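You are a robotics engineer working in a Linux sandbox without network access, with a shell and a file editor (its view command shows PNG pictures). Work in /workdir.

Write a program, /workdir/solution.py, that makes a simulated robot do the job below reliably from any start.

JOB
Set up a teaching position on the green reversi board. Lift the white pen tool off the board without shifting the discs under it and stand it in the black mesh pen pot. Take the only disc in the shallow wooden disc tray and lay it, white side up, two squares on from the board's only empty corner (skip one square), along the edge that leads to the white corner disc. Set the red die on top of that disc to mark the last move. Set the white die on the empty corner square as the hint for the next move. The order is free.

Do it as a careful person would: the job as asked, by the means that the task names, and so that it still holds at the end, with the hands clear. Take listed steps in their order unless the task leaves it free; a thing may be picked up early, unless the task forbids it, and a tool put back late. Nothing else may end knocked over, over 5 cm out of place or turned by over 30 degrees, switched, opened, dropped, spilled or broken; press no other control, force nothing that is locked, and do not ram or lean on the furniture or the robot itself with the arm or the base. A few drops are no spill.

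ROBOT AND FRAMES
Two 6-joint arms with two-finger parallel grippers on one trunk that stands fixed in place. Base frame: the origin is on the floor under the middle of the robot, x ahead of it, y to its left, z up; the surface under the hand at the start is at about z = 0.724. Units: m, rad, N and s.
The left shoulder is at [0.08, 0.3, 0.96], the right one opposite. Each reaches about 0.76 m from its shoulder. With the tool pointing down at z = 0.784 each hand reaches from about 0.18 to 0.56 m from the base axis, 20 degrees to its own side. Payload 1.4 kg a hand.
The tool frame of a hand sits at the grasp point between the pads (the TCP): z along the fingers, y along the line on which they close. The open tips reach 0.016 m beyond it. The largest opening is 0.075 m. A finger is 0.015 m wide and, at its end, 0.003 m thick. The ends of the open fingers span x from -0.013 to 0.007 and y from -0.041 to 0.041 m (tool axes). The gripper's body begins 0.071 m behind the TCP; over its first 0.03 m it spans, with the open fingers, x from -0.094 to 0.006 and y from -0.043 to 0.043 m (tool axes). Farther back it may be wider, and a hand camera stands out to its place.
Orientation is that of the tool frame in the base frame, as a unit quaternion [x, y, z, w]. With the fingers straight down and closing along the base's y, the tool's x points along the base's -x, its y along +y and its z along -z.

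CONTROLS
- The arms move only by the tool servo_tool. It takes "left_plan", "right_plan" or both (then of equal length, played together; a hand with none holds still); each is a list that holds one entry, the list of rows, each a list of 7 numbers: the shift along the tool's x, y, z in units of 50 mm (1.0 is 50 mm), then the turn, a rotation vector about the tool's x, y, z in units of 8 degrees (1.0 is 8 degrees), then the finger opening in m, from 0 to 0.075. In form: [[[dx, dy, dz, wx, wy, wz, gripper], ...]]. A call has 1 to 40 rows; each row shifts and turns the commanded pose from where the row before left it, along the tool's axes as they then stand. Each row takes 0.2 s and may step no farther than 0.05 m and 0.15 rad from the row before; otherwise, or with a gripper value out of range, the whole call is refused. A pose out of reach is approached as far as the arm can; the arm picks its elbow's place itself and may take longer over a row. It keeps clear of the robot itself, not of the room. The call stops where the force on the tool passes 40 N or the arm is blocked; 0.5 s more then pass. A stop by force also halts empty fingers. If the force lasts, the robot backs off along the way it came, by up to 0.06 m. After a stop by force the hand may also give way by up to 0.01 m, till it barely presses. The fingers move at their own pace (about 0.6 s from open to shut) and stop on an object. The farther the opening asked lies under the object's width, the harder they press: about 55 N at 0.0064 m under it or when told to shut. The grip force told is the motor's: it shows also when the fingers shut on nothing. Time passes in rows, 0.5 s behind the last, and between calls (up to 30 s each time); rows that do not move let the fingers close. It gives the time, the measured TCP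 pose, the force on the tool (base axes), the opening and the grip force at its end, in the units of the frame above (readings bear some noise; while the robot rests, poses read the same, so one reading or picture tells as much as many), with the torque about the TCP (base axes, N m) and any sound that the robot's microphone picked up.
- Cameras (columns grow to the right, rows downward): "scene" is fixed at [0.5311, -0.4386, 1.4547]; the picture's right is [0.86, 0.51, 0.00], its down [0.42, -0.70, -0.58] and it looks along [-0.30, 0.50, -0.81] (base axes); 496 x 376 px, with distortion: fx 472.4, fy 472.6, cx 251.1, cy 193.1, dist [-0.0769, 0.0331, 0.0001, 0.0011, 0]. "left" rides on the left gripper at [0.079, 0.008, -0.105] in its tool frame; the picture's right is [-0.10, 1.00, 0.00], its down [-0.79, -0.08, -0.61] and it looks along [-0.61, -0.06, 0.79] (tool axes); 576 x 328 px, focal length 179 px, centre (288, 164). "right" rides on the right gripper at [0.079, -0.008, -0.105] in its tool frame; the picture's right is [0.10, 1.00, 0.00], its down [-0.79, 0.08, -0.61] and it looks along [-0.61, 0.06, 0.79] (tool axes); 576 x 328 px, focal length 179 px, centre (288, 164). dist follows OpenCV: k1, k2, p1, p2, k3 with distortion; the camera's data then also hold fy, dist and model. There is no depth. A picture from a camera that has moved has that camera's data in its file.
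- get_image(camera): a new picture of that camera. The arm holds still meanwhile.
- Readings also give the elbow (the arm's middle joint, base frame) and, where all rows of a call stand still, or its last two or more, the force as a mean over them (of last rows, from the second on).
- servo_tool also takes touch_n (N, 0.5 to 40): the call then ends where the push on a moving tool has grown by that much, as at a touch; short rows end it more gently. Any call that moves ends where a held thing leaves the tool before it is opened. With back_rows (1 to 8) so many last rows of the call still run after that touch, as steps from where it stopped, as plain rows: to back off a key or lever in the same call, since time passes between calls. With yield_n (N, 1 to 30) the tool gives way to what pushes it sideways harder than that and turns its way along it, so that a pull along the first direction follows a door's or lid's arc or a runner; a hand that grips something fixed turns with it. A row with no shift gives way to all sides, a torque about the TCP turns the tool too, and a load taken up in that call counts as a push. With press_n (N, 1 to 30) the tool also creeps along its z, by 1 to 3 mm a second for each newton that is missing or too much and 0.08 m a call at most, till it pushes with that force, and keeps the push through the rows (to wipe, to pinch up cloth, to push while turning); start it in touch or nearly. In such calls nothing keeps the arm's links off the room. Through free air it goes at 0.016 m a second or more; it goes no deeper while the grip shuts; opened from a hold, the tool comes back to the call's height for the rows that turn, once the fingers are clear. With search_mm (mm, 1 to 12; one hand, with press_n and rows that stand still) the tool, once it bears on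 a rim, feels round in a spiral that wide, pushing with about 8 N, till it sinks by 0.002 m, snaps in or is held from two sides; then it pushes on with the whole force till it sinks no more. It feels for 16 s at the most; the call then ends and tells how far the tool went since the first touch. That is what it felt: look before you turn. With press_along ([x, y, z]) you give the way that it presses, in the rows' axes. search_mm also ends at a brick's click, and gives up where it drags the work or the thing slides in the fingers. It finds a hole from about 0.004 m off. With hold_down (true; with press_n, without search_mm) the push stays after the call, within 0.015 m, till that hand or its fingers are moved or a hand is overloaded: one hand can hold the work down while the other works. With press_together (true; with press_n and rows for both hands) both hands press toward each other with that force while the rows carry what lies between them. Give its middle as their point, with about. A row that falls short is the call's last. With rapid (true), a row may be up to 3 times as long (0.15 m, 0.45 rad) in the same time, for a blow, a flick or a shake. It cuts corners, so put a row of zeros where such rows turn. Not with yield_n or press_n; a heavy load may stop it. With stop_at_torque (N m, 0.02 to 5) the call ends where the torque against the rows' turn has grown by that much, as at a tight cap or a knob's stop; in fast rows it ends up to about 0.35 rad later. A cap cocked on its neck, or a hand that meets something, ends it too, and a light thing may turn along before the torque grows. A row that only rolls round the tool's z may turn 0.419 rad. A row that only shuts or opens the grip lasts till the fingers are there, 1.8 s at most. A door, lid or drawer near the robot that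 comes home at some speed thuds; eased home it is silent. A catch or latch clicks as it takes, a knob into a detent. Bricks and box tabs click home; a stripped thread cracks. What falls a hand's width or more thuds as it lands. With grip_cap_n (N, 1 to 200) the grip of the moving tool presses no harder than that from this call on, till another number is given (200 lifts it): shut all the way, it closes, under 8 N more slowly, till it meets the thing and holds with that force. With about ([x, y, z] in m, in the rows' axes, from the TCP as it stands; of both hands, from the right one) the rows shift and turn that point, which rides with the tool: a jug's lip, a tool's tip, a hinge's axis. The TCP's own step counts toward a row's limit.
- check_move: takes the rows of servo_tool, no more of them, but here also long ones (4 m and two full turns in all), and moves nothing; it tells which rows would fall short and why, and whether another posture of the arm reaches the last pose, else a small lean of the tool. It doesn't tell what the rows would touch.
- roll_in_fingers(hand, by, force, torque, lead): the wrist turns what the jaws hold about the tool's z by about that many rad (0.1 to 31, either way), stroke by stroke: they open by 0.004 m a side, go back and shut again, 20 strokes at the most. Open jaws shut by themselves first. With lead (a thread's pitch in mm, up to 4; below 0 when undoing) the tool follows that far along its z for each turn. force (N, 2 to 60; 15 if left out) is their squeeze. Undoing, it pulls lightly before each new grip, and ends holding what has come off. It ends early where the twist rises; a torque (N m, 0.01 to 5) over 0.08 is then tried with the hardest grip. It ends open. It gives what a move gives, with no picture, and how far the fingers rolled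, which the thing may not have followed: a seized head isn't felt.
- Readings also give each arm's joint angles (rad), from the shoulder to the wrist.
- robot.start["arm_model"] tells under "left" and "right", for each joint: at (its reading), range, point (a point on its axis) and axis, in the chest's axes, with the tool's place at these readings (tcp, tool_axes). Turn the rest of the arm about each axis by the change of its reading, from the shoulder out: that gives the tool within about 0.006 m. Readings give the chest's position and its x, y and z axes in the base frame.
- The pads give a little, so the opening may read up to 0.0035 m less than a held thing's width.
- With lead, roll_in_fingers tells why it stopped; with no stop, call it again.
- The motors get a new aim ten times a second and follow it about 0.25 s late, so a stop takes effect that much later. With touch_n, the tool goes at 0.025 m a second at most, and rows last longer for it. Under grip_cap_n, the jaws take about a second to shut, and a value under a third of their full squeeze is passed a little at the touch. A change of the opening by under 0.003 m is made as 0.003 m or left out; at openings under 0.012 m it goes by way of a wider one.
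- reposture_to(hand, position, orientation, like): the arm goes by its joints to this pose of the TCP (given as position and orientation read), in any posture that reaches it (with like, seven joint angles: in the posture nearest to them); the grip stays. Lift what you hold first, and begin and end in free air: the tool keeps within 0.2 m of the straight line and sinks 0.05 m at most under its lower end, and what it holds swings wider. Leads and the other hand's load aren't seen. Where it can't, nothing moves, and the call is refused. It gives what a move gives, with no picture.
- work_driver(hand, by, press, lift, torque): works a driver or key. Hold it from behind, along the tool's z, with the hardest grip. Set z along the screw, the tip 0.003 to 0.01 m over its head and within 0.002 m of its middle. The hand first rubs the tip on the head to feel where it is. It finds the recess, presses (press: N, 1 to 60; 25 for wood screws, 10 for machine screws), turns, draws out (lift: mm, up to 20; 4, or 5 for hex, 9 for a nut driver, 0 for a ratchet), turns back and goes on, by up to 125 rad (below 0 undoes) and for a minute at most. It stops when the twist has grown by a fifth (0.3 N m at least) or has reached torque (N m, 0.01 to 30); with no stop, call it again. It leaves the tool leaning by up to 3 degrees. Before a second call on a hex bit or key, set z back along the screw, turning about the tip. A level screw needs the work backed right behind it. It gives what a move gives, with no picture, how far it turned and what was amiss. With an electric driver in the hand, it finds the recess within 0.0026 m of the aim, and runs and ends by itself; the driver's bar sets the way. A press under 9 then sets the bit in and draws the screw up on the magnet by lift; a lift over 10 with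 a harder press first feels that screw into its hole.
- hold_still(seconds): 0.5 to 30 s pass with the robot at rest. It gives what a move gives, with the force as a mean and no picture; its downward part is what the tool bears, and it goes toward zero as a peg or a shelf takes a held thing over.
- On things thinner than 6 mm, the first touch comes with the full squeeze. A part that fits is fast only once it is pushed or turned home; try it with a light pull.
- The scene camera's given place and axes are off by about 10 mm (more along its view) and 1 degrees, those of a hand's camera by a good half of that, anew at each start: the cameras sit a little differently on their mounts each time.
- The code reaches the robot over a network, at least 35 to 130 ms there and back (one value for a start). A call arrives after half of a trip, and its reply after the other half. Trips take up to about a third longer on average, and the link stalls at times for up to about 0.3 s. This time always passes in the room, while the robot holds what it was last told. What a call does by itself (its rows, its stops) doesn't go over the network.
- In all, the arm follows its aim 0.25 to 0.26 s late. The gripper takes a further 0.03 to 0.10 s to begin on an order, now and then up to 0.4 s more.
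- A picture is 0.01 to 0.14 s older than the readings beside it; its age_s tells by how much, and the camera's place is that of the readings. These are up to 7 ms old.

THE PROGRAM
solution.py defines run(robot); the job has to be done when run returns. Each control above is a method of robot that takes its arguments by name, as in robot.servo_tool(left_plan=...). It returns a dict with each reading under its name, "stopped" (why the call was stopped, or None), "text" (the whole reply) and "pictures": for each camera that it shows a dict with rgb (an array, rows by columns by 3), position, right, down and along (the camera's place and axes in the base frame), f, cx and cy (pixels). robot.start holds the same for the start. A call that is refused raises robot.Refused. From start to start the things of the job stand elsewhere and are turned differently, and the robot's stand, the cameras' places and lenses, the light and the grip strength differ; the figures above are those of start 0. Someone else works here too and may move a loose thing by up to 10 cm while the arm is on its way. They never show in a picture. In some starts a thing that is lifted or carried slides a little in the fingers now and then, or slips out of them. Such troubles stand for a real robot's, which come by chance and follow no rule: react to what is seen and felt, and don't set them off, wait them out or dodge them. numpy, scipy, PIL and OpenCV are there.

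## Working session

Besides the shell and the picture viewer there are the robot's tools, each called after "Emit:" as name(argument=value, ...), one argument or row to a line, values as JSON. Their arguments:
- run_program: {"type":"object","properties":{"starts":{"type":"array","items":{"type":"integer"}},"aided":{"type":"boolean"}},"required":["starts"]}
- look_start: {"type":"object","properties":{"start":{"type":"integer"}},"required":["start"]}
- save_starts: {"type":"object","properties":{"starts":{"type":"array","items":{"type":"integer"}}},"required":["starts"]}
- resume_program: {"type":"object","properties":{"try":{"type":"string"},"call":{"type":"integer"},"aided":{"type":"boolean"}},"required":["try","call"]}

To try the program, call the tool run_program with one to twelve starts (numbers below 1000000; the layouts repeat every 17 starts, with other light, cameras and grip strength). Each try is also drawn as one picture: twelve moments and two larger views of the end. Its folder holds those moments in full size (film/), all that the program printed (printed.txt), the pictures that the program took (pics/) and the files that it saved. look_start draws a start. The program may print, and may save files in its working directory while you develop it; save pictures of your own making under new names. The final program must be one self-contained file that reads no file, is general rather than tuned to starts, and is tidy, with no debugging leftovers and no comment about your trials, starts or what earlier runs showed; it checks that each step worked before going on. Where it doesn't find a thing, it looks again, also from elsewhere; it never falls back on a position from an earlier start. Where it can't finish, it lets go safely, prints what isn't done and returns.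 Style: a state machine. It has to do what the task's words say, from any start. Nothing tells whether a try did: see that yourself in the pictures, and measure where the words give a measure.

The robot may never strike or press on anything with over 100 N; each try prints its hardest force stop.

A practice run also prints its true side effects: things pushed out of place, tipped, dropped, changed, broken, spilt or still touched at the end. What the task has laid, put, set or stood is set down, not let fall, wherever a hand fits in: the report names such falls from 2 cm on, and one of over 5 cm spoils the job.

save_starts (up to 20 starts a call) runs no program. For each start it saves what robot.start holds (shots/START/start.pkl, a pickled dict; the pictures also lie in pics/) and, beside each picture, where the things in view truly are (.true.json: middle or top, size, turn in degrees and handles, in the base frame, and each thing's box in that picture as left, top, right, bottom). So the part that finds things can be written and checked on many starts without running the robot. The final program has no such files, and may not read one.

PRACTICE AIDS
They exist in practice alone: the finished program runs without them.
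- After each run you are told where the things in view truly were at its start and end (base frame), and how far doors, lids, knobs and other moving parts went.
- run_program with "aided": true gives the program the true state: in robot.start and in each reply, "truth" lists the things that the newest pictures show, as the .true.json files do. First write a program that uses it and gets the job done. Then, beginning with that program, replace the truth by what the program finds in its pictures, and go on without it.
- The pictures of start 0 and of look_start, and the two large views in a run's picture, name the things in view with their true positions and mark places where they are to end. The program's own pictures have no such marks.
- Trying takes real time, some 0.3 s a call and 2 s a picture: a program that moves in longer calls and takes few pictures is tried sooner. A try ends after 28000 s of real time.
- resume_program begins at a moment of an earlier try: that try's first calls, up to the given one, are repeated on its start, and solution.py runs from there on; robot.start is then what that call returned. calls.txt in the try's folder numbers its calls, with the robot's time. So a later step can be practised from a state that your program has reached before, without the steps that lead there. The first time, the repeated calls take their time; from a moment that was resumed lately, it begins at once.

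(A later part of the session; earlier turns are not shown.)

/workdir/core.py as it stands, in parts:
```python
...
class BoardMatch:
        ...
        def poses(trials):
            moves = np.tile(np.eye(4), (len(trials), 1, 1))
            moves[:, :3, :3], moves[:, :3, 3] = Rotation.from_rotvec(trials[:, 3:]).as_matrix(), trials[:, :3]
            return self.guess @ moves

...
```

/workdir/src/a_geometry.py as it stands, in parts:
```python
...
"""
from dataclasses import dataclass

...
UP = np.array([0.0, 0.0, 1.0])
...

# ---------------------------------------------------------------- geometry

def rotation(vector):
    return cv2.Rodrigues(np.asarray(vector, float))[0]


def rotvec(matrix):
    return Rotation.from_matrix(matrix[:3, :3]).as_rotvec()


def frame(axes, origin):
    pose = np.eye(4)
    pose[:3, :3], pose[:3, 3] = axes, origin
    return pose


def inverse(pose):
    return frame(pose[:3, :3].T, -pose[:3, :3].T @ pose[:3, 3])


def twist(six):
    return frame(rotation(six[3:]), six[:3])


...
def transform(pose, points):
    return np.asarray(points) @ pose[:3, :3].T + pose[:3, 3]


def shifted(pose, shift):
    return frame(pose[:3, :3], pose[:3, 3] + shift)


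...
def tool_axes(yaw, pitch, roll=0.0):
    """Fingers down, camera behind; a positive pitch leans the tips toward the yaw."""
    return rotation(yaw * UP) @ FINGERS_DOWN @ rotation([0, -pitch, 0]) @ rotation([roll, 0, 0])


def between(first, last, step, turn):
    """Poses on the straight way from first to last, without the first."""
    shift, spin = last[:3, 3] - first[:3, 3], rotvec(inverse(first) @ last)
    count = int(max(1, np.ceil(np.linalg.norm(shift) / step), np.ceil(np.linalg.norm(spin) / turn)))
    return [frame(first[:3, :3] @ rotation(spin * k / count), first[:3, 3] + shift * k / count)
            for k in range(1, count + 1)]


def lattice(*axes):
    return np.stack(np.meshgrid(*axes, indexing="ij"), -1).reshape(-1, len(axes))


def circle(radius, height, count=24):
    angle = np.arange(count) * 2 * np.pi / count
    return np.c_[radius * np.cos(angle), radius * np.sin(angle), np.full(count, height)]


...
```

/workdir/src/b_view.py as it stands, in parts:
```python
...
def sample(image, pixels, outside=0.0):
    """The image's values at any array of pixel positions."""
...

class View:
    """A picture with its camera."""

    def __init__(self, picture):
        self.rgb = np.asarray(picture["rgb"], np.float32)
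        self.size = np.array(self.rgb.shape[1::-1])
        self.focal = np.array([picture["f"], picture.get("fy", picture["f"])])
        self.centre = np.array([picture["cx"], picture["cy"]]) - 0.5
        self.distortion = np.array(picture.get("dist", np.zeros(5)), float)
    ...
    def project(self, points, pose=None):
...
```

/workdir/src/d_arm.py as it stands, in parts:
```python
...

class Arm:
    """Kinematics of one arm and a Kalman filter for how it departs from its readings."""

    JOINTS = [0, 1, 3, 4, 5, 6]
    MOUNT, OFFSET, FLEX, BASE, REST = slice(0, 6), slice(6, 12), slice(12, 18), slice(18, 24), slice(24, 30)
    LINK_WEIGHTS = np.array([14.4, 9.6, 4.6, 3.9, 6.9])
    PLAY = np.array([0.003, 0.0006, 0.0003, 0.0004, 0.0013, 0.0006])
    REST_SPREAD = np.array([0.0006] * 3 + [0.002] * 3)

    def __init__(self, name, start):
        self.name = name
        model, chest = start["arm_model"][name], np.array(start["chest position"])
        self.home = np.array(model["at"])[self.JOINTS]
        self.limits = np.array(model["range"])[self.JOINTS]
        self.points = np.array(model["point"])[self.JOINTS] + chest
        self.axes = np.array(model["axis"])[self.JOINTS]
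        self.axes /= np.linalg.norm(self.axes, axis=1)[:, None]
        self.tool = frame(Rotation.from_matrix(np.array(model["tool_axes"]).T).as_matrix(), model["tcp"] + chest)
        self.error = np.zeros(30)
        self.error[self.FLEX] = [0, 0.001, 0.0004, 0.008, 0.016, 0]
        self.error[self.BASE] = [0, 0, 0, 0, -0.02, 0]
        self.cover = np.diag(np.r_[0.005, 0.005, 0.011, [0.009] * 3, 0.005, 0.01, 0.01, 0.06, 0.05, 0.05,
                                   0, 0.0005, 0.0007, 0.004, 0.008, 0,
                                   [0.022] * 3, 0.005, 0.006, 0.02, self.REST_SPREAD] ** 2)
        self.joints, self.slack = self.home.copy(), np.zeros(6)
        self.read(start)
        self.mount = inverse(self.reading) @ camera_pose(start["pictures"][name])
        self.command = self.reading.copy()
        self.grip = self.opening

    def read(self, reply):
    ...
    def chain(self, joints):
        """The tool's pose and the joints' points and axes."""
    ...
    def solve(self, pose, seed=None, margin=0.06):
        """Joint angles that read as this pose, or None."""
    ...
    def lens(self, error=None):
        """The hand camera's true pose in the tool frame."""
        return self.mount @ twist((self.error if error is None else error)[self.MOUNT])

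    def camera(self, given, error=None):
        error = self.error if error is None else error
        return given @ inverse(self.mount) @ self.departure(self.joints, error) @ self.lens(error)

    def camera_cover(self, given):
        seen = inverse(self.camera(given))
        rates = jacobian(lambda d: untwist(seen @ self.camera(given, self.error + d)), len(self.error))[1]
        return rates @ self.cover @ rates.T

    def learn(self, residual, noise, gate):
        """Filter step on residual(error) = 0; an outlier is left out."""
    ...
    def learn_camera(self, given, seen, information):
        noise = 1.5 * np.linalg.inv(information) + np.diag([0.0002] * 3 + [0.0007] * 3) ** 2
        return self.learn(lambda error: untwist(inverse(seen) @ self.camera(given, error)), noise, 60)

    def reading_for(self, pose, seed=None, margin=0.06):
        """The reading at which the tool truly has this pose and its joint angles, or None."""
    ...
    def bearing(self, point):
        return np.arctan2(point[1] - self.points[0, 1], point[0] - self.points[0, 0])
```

View /workdir/v/m.png

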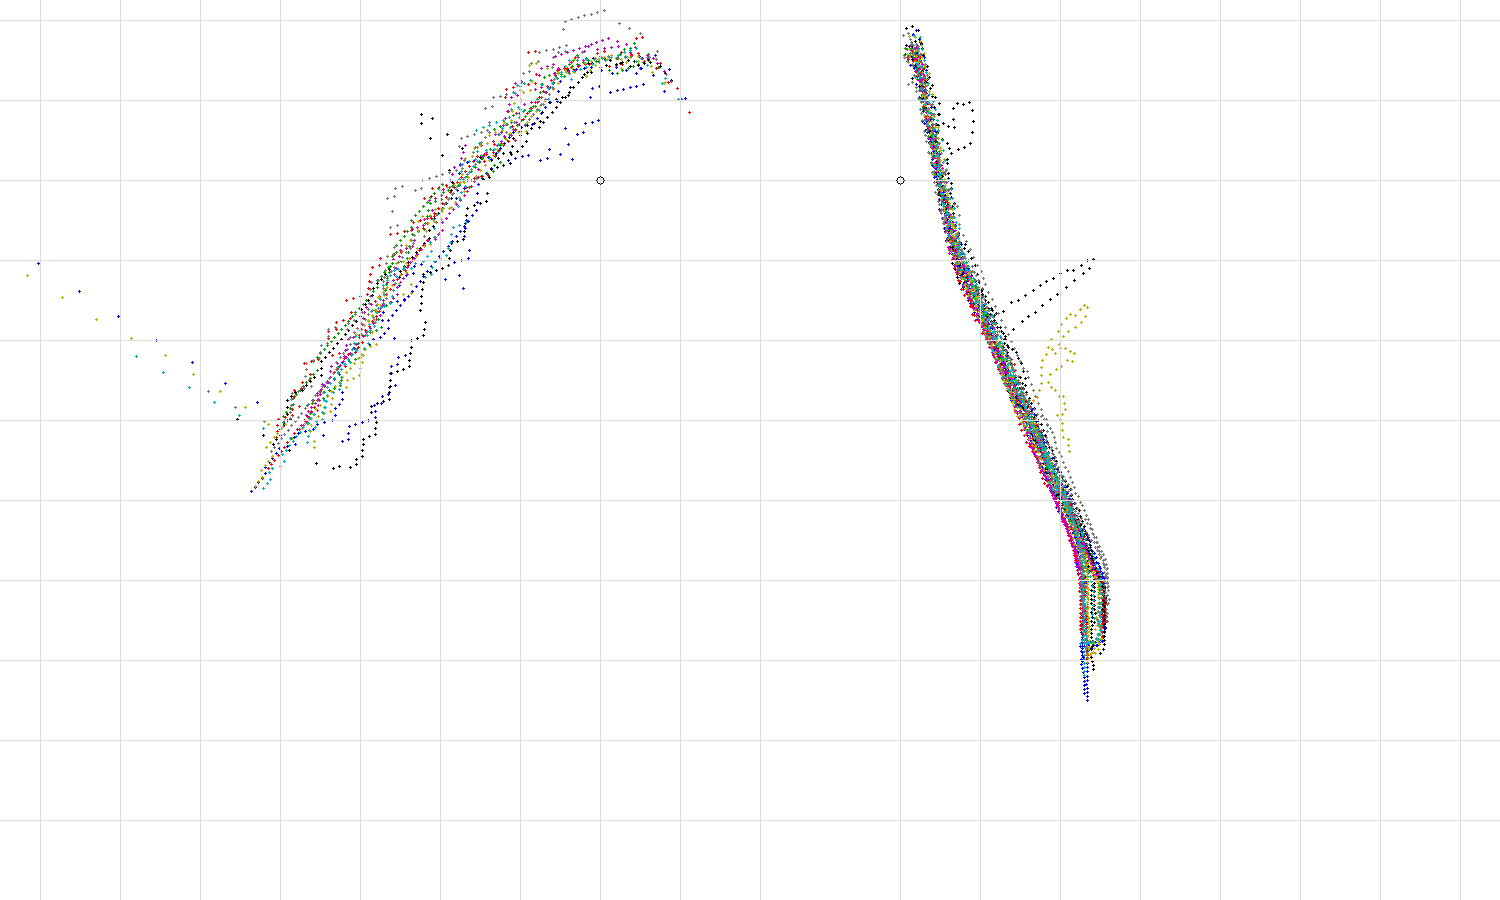

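```bash
cd /workdir && python3 - <<'E'
s=open('src/a_geometry.py').read()
i=s.index('from dataclasses'); j=s.index('UP = np')
s=s[:i]+'''import itertools

import cv2
import numpy as np
from scipy.optimize import minimize
from scipy.spatial.distance import cdist
from scipy.spatial.transform import Rotation

# Sizes of the things, in m.
TABLE_GUESS = 0.724
SQUARE = 0.042
BOARD_HEIGHT, BOARD_HALF, BOARD_RIM = 0.024, 0.190, 0.007
TRAY_HALF, TRAY_HEIGHT, TRAY_FLOOR = np.array([0.08, 0.0475]), 0.018, 0.0055
DISC_RADIUS, DISC_HEIGHT = 0.017, 0.0063
DIE = 0.016
PEN_HALF, PEN_WIDTH, PEN_HEIGHT = 0.0675, 0.016, 0.011
POT_RADIUS, POT_FOOT_RADIUS, POT_HEIGHT, POT_FLOOR = 0.039, 0.035, 0.097, 0.004
PENCIL_LENGTH = 0.175

'''+s[j:]
s=s.replace('''def between(first, last, step, turn):
    """Poses on the straight way from first to last, without the first."""
    shift, spin = last[:3, 3] - first[:3, 3], rotvec(inverse(first) @ last)
    count = int(max(1, np.ceil(np.linalg.norm(shift) / step), np.ceil(np.linalg.norm(spin) / turn)))
    return [frame(first[:3, :3] @ rotation(spin * k / count), first[:3, 3] + shift * k / count)
            for k in range(1, count + 1)]
''','''def upright(position, yaw=0.0):
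    return frame(rotation(yaw * UP), position)


def yaw_of(pose):
    return np.arctan2(pose[1, 0], pose[0, 0])


def unit(vector):
    return vector / np.linalg.norm(vector)


def apart(first, second):
    """The level distance of two poses."""
    return np.linalg.norm(first[:2, 3] - second[:2, 3])
''')
s=s.replace('''# ---------------------------------------------------------------- geometry
''','''class Trouble(Exception):
    """A step went wrong in a way that another try may mend."""


# ---------------------------------------------------------------- geometry
''')
open('src/a_geometry.py','w').write(s)

s=open('src/d_arm.py').read()
s=s.replace('''class Arm:''','''# A finger's sections: z, x of its back and front edge, thickness.
FINGER = [(0.016, -0.004, 0.004, 0.0025), (0.008, -0.011, 0.007, 0.0037), (-0.01, -0.026, 0.007, 0.007),
          (-0.05, -0.05, 0.007, 0.024), (-0.071, -0.06, 0.007, 0.024)]
HAND_BODY = lattice(np.linspace(-0.094, 0.006, 6), np.linspace(-0.048, 0.048, 5), [-0.068, -0.101])
WRIST = np.vstack([circle(0.045, z, 10) for z in (-0.13, -0.16, -0.2)]) - [0.044, 0, 0]
HAND_CAMERA = lattice([0.03, 0.06, 0.1], [-0.025, 0, 0.025], [-0.13, -0.09])
PINCH = np.array([0.0, 0.0, 0.012])
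WIDE_OPEN = 0.075


def finger(side, opening):
    """The corners of a finger's sections in the tool frame."""
    return np.array([[(x, side * (opening / 2 + y), z) for x in (back, front) for y in (0, thickness)]
                     for z, back, front, thickness in FINGER])


def hand_points(opening):
    corners = np.concatenate([finger(side, opening) for side in (-1, 1)], 1)
    edges = np.linspace(corners[:-1], corners[1:], 4, endpoint=False).reshape(-1, 3)
    return np.vstack([edges, HAND_BODY, WRIST, HAND_CAMERA])


class Arm:''')
s=s.replace('''    REST_SPREAD =''','''    FRICTION = np.array([0.003, 0.012, 0.004, 0.003, 0.004, 0.004])
    REST_SPREAD =''')
s=s.replace("self.joints, self.slack = self.home.copy(), np.zeros(6)","self.joints, self.slack, self.sense = self.home.copy(), np.zeros(6), np.zeros(6)")
s=s.rstrip()+'''

    def ease(self, pose):
        """How far the joints stay from their limits at this true pose; -1 if it is out of reach."""
        solved = self.reading_for(pose)
        if solved is None:
            return -1.0
        room = np.minimum(solved[1] - self.limits[:, 0], self.limits[:, 1] - solved[1])
        return min(room.min(), 2.9 - solved[1][2])

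    def path(self, goals, step):
        """Readings and joint angles from here straight through these true poses, or None."""
        joints = self.solve(self.reading, self.joints, 0)
        path = [(self.reading, self.joints if joints is None else joints)]
        for goal in goals:
            first, last = path[-1], self.reading_for(goal, path[-1][1], 0.02)
            if last is None:
                return None
            count = max(np.linalg.norm(last[0][:3, 3] - first[0][:3, 3]) / step,
                        np.linalg.norm(last[1] - first[1]) / 0.11)
            for share in np.linspace(0, 1, int(count) + 2)[1:-1]:
                joints = first[1] + share * (last[1] - first[1])
                swung = self.chain(joints)[0]
                straight = frame(swung[:3, :3], (first[0] + share * (last[0] - first[0]))[:3, 3])
                solved = self.solve(straight, joints, 0.02)
                path.append((swung, joints) if solved is None else (straight, solved))
            path.append(last)
        return path

    def drag(self, joints):
        """By how much friction makes the tool trail its command."""
        tool, points, axes = self.chain(joints)
        return self.FRICTION * self.sense @ np.c_[np.cross(axes, tool[:3, 3] - points), axes]

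    def commands(self, path):
        """The commands that lead the soft arm along a path."""
        lag = np.r_[self.command[:3, 3] - self.reading[:3, 3], rotvec(self.command @ inverse(self.reading))]
        most = np.repeat([0.03, 0.1], 3)
        sag = np.clip(lag - self.drag(path[0][1]), -most, most)
        for (_, before), (reading, joints) in zip(path, path[1:]):
            self.sense = np.clip(self.sense + (joints - before) / 0.004, -1, 1)
            lead = sag + self.drag(joints)
            yield frame(rotation(lead[3:]) @ reading[:3, :3], reading[:3, 3] + lead[:3])

    def rows(self, commands):
        rows = []
        for command in commands:
            step = inverse(self.command) @ command
            count = int(max(np.linalg.norm(step[:3, 3]) / 0.048, np.linalg.norm(rotvec(step)) / 0.14)) + 1
            turn = rotvec(step) / count
            rows += [[*(step[:3, 3] @ rotation(turn * k) / count / 0.05), *(turn / np.radians(8)), self.grip]
                     for k in range(count)]
            self.command = command
        return rows

    def solids(self):
        """The arm as convex sets of points."""
        pose, points = self.pose, self.chain(self.joints)[1]
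        fingers = [finger(side, self.opening) for side in (-1, 1)]
        hand = [part.reshape(-1, 3) for sections in fingers for part in (sections[:3], sections[2:])]
        hand += [np.vstack([sections[-1] for sections in fingers] + [HAND_BODY]), WRIST, HAND_CAMERA]
        bulk = lattice(*[[-0.05, 0.05]] * 3)
        return ([transform(pose, part) for part in hand]
                + [np.vstack([points[k] + bulk, points[k + 1] + bulk]) for k in range(5)])

    def learn_fingertips(self, views):
        """Locates the open fingertips in what stays dark through several pictures."""
        light = np.clip(np.max([np.maximum(view.rgb.mean(2), 200 * view.green) for view in views], 0), 50, 140)
        view, seen = views[0], []
        parts = [finger(side, self.opening)[:3] for side in (-1, 1)]
        tips = np.array([part[0].mean(0) for part in parts])
        for part, tip in zip(parts, view.project(tips, self.lens())):
            window, field = (tip + lattice(range(-k, k + 1), range(-k, k + 1)) for k in (11, 35))
            wedge = coverage(view.project(part.reshape(-1, 3), self.lens()), window, 1.5)
            match = cv2.matchTemplate(sample(-light, field).reshape(71, 71), wedge.reshape(23, 23),
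                                      cv2.TM_CCOEFF_NORMED)
            fine = lattice(*[np.arange(0, 48, 0.125)] * 2)
            match = cv2.remap(match, fine[:, ::-1].reshape(384, 384, 2).astype(np.float32), None, cv2.INTER_CUBIC)
            if match.max() < 0.8:
                return False
            seen.append(tip + fine[match.argmax()] - 24)
        return self.learn(lambda error: (view.project(tips, self.lens(error)) - seen).ravel(),
                          np.diag([0.5, 0.8, 0.5, 0.8]) ** 2, 40)


'''
open('src/d_arm.py','w').write(s)

s=open('src/b_view.py').read()
s=s.replace('''class View:''','''def coverage(corners, pixels, softness):
    """How much of each pixel lies in the convex hull of these corners."""
    hull = cv2.convexHull(corners.astype(np.float32))[:, 0]
    edge = np.roll(hull, -1, 0) - hull
    normal = edge[:, ::-1] * np.float32([1, -1]) / (np.linalg.norm(edge, axis=1)[:, None] + 1e-9)
    outside = (normal @ np.float32(pixels).T - (hull * normal).sum(1)[:, None]).max(0)
    return np.clip(0.5 - outside / softness, 0, 1)


def fill(image, corners, value):
    hull = cv2.convexHull(np.round(corners * 8).astype(np.int32))
    return cv2.fillConvexPoly(image, hull, value, shift=3)


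class View:''')
s=s.rstrip()+'''

    def silhouette(self, solids, margin=0):
        mask = np.zeros(self.size[::-1], np.uint8)
        for solid in solids:
            ahead = solid[(solid - self.pose[:3, 3]) @ self.pose[:3, 2] > 0.04]
            if len(ahead) > 2:
                fill(mask, self.project(ahead), 1)
        return cv2.dilate(mask, np.ones((2 * margin + 1,) * 2)) > 0


'''
open('src/b_view.py','w').write(s)
E
cat > src/e_rig.py <<'E'
class Rig:
    """The robot: its two arms and its cameras."""

    def __init__(self, robot):
        self.robot = robot
        self.arms = {name: Arm(name, robot.start) for name in ("left", "right")}
        self.board = self.scene_pose = None

    def play(self, arm, rows, **options):
        for first in range(0, len(rows), 40):
            plan = [[[float(value) for value in row] for row in rows[first:first + 40]]]
            try:
                reply = self.robot.servo_tool(**{arm.name + "_plan": plan}, **options)
            except self.robot.Refused as refusal:
                arm.command = arm.reading.copy()
                raise Trouble(f"a move was refused ({refusal})") from None
            for each in self.arms.values():
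                each.read(reply)
            if reply["stopped"] or "out of reach" in reply["text"]:
                arm.command = arm.reading.copy()
                raise Trouble(f"the {arm.name} arm stopped ({reply['stopped'] or 'out of reach'})")

    def follow(self, arm, path):
        if path is None:
            raise Trouble(f"the {arm.name} arm can't reach")
        commands = list(arm.commands(path))
        self.play(arm, arm.rows(commands + 2 * commands[-1:]))

    def move(self, arm, *goals, step=0.03):
        self.follow(arm, arm.path(goals, step))

    def settle(self, arm, goal, tolerance, tries=3):
        for _ in range(tries):
            if np.linalg.norm(arm.pose[:3, 3] - goal[:3, 3]) < tolerance:
                break
            self.move(arm, goal, step=0.01)

    def set_grip(self, arm, opening):
        arm.grip = opening
        self.play(arm, arm.rows([arm.command] * 2), grip_cap_n=25)

    def look(self, camera):
        """A new picture; the board's grid in it corrects the camera's pose."""
        view = View(self.robot.get_image(camera=camera)["pictures"][camera])
        view.fitted = False
        if camera == "scene" and self.scene_pose is not None:
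            view.pose, view.fitted = self.scene_pose, True
        elif camera != "scene":
            arm = self.arms[camera]
            arm.reading = view.given @ inverse(arm.mount)
            view.pose = arm.camera(view.given)
            fit = self.board and self.board.match(view, arm.camera_cover(view.given))
            view.fitted = bool(fit) and arm.learn_camera(view.given, *fit)
            view.pose = arm.camera(view.given)
        view.hidden = view.silhouette([solid for arm in self.arms.values() for solid in arm.solids()], 2)
        return view


E
cat > src/g_room.py <<'E'
# ---------------------------------------------------------------- planning

class Room:
    """A height map of all that the hands have to keep clear of."""

    CELL, CORNER, SHAPE = 0.003, np.array([0.1, -0.6]), (440, 250)

    def __init__(self, table, solids):
        self.table, height = table, np.zeros(self.SHAPE, np.float32)
        for solid in sorted(solids, key=lambda solid: solid[:, 2].max()):
            fill(height, (solid[:, :2] - self.CORNER) / self.CELL, solid[:, 2].max() - table)
        self.levels = np.r_[np.arange(0.004, 0.05, 0.004), np.arange(0.05, 0.21, 0.01)]
        lows = np.r_[0, self.levels[:-1]]
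        self.gaps = np.stack([cv2.distanceTransform(np.uint8(height <= low + 0.001), cv2.DIST_L2, 5)
                              for low in lows], -1).clip(0, 100) * self.CELL

    def clearance(self, points, floor=0.0):
        """The points' distances from all that rises above the floor's height."""
        cells = np.clip(np.round((points[:, :2] - self.CORNER) / self.CELL), 0, np.array(self.SHAPE[::-1]) - 1)
        tops = self.table + self.levels
        use = tops > floor + 0.0045
        gaps = self.gaps[cells[:, 1].astype(int), cells[:, 0].astype(int)][:, use]
        return np.hypot(gaps, np.maximum(points[:, 2:] - tops[use], 0)).min(1)

    def freedom(self, pose, opening, floor):
        """A hand's clearance in multiples of what it should have; the fingertips need least."""
        local = hand_points(opening)
        points = transform(pose, local)
        above = np.where(local[:, 2] < -0.04, points[:, 2] - floor, 1)
        return (np.minimum(self.clearance(points, floor), above) / (0.0056 - 0.1 * local[:, 2])).min()


def pinch_pose(point, yaw, pitch, gap):
    """The tool's pose with its tips that far above a point of a level surface."""
    axes = tool_axes(yaw, pitch)
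    position = point - axes @ PINCH
    position[2] = point[2] + gap - (finger(1, 0).reshape(-1, 3) @ axes[2]).min()
    return frame(axes, position)


def rate(arm, room, pose, opening, floor):
    """How good a pose is to work in; None if it can't be had."""
    freedom = room.freedom(pose, opening, floor)
    ease = arm.ease(pose) if freedom > 0.4 else -1
    if ease < 0.05 or arm.ease(shifted(pose, HOVER * UP)) < 0.02:
        return None
    turn = np.angle(np.exp(1j * (yaw_of(pose @ twist([0, 0, 0, 0, 0, np.pi])) - arm.bearing(pose[:3, 3]))))
    return -1 / min(freedom, 2.5) + 2 * min(ease, 0.3) - 0.05 * turn ** 2


def best(options):
    """The value of the best of these (rating, value) pairs, or None."""
    rated = [option for option in options if option[0] is not None]
    return max(rated, key=lambda option: option[0]) if rated else None


E
```

```text
(no output)
```

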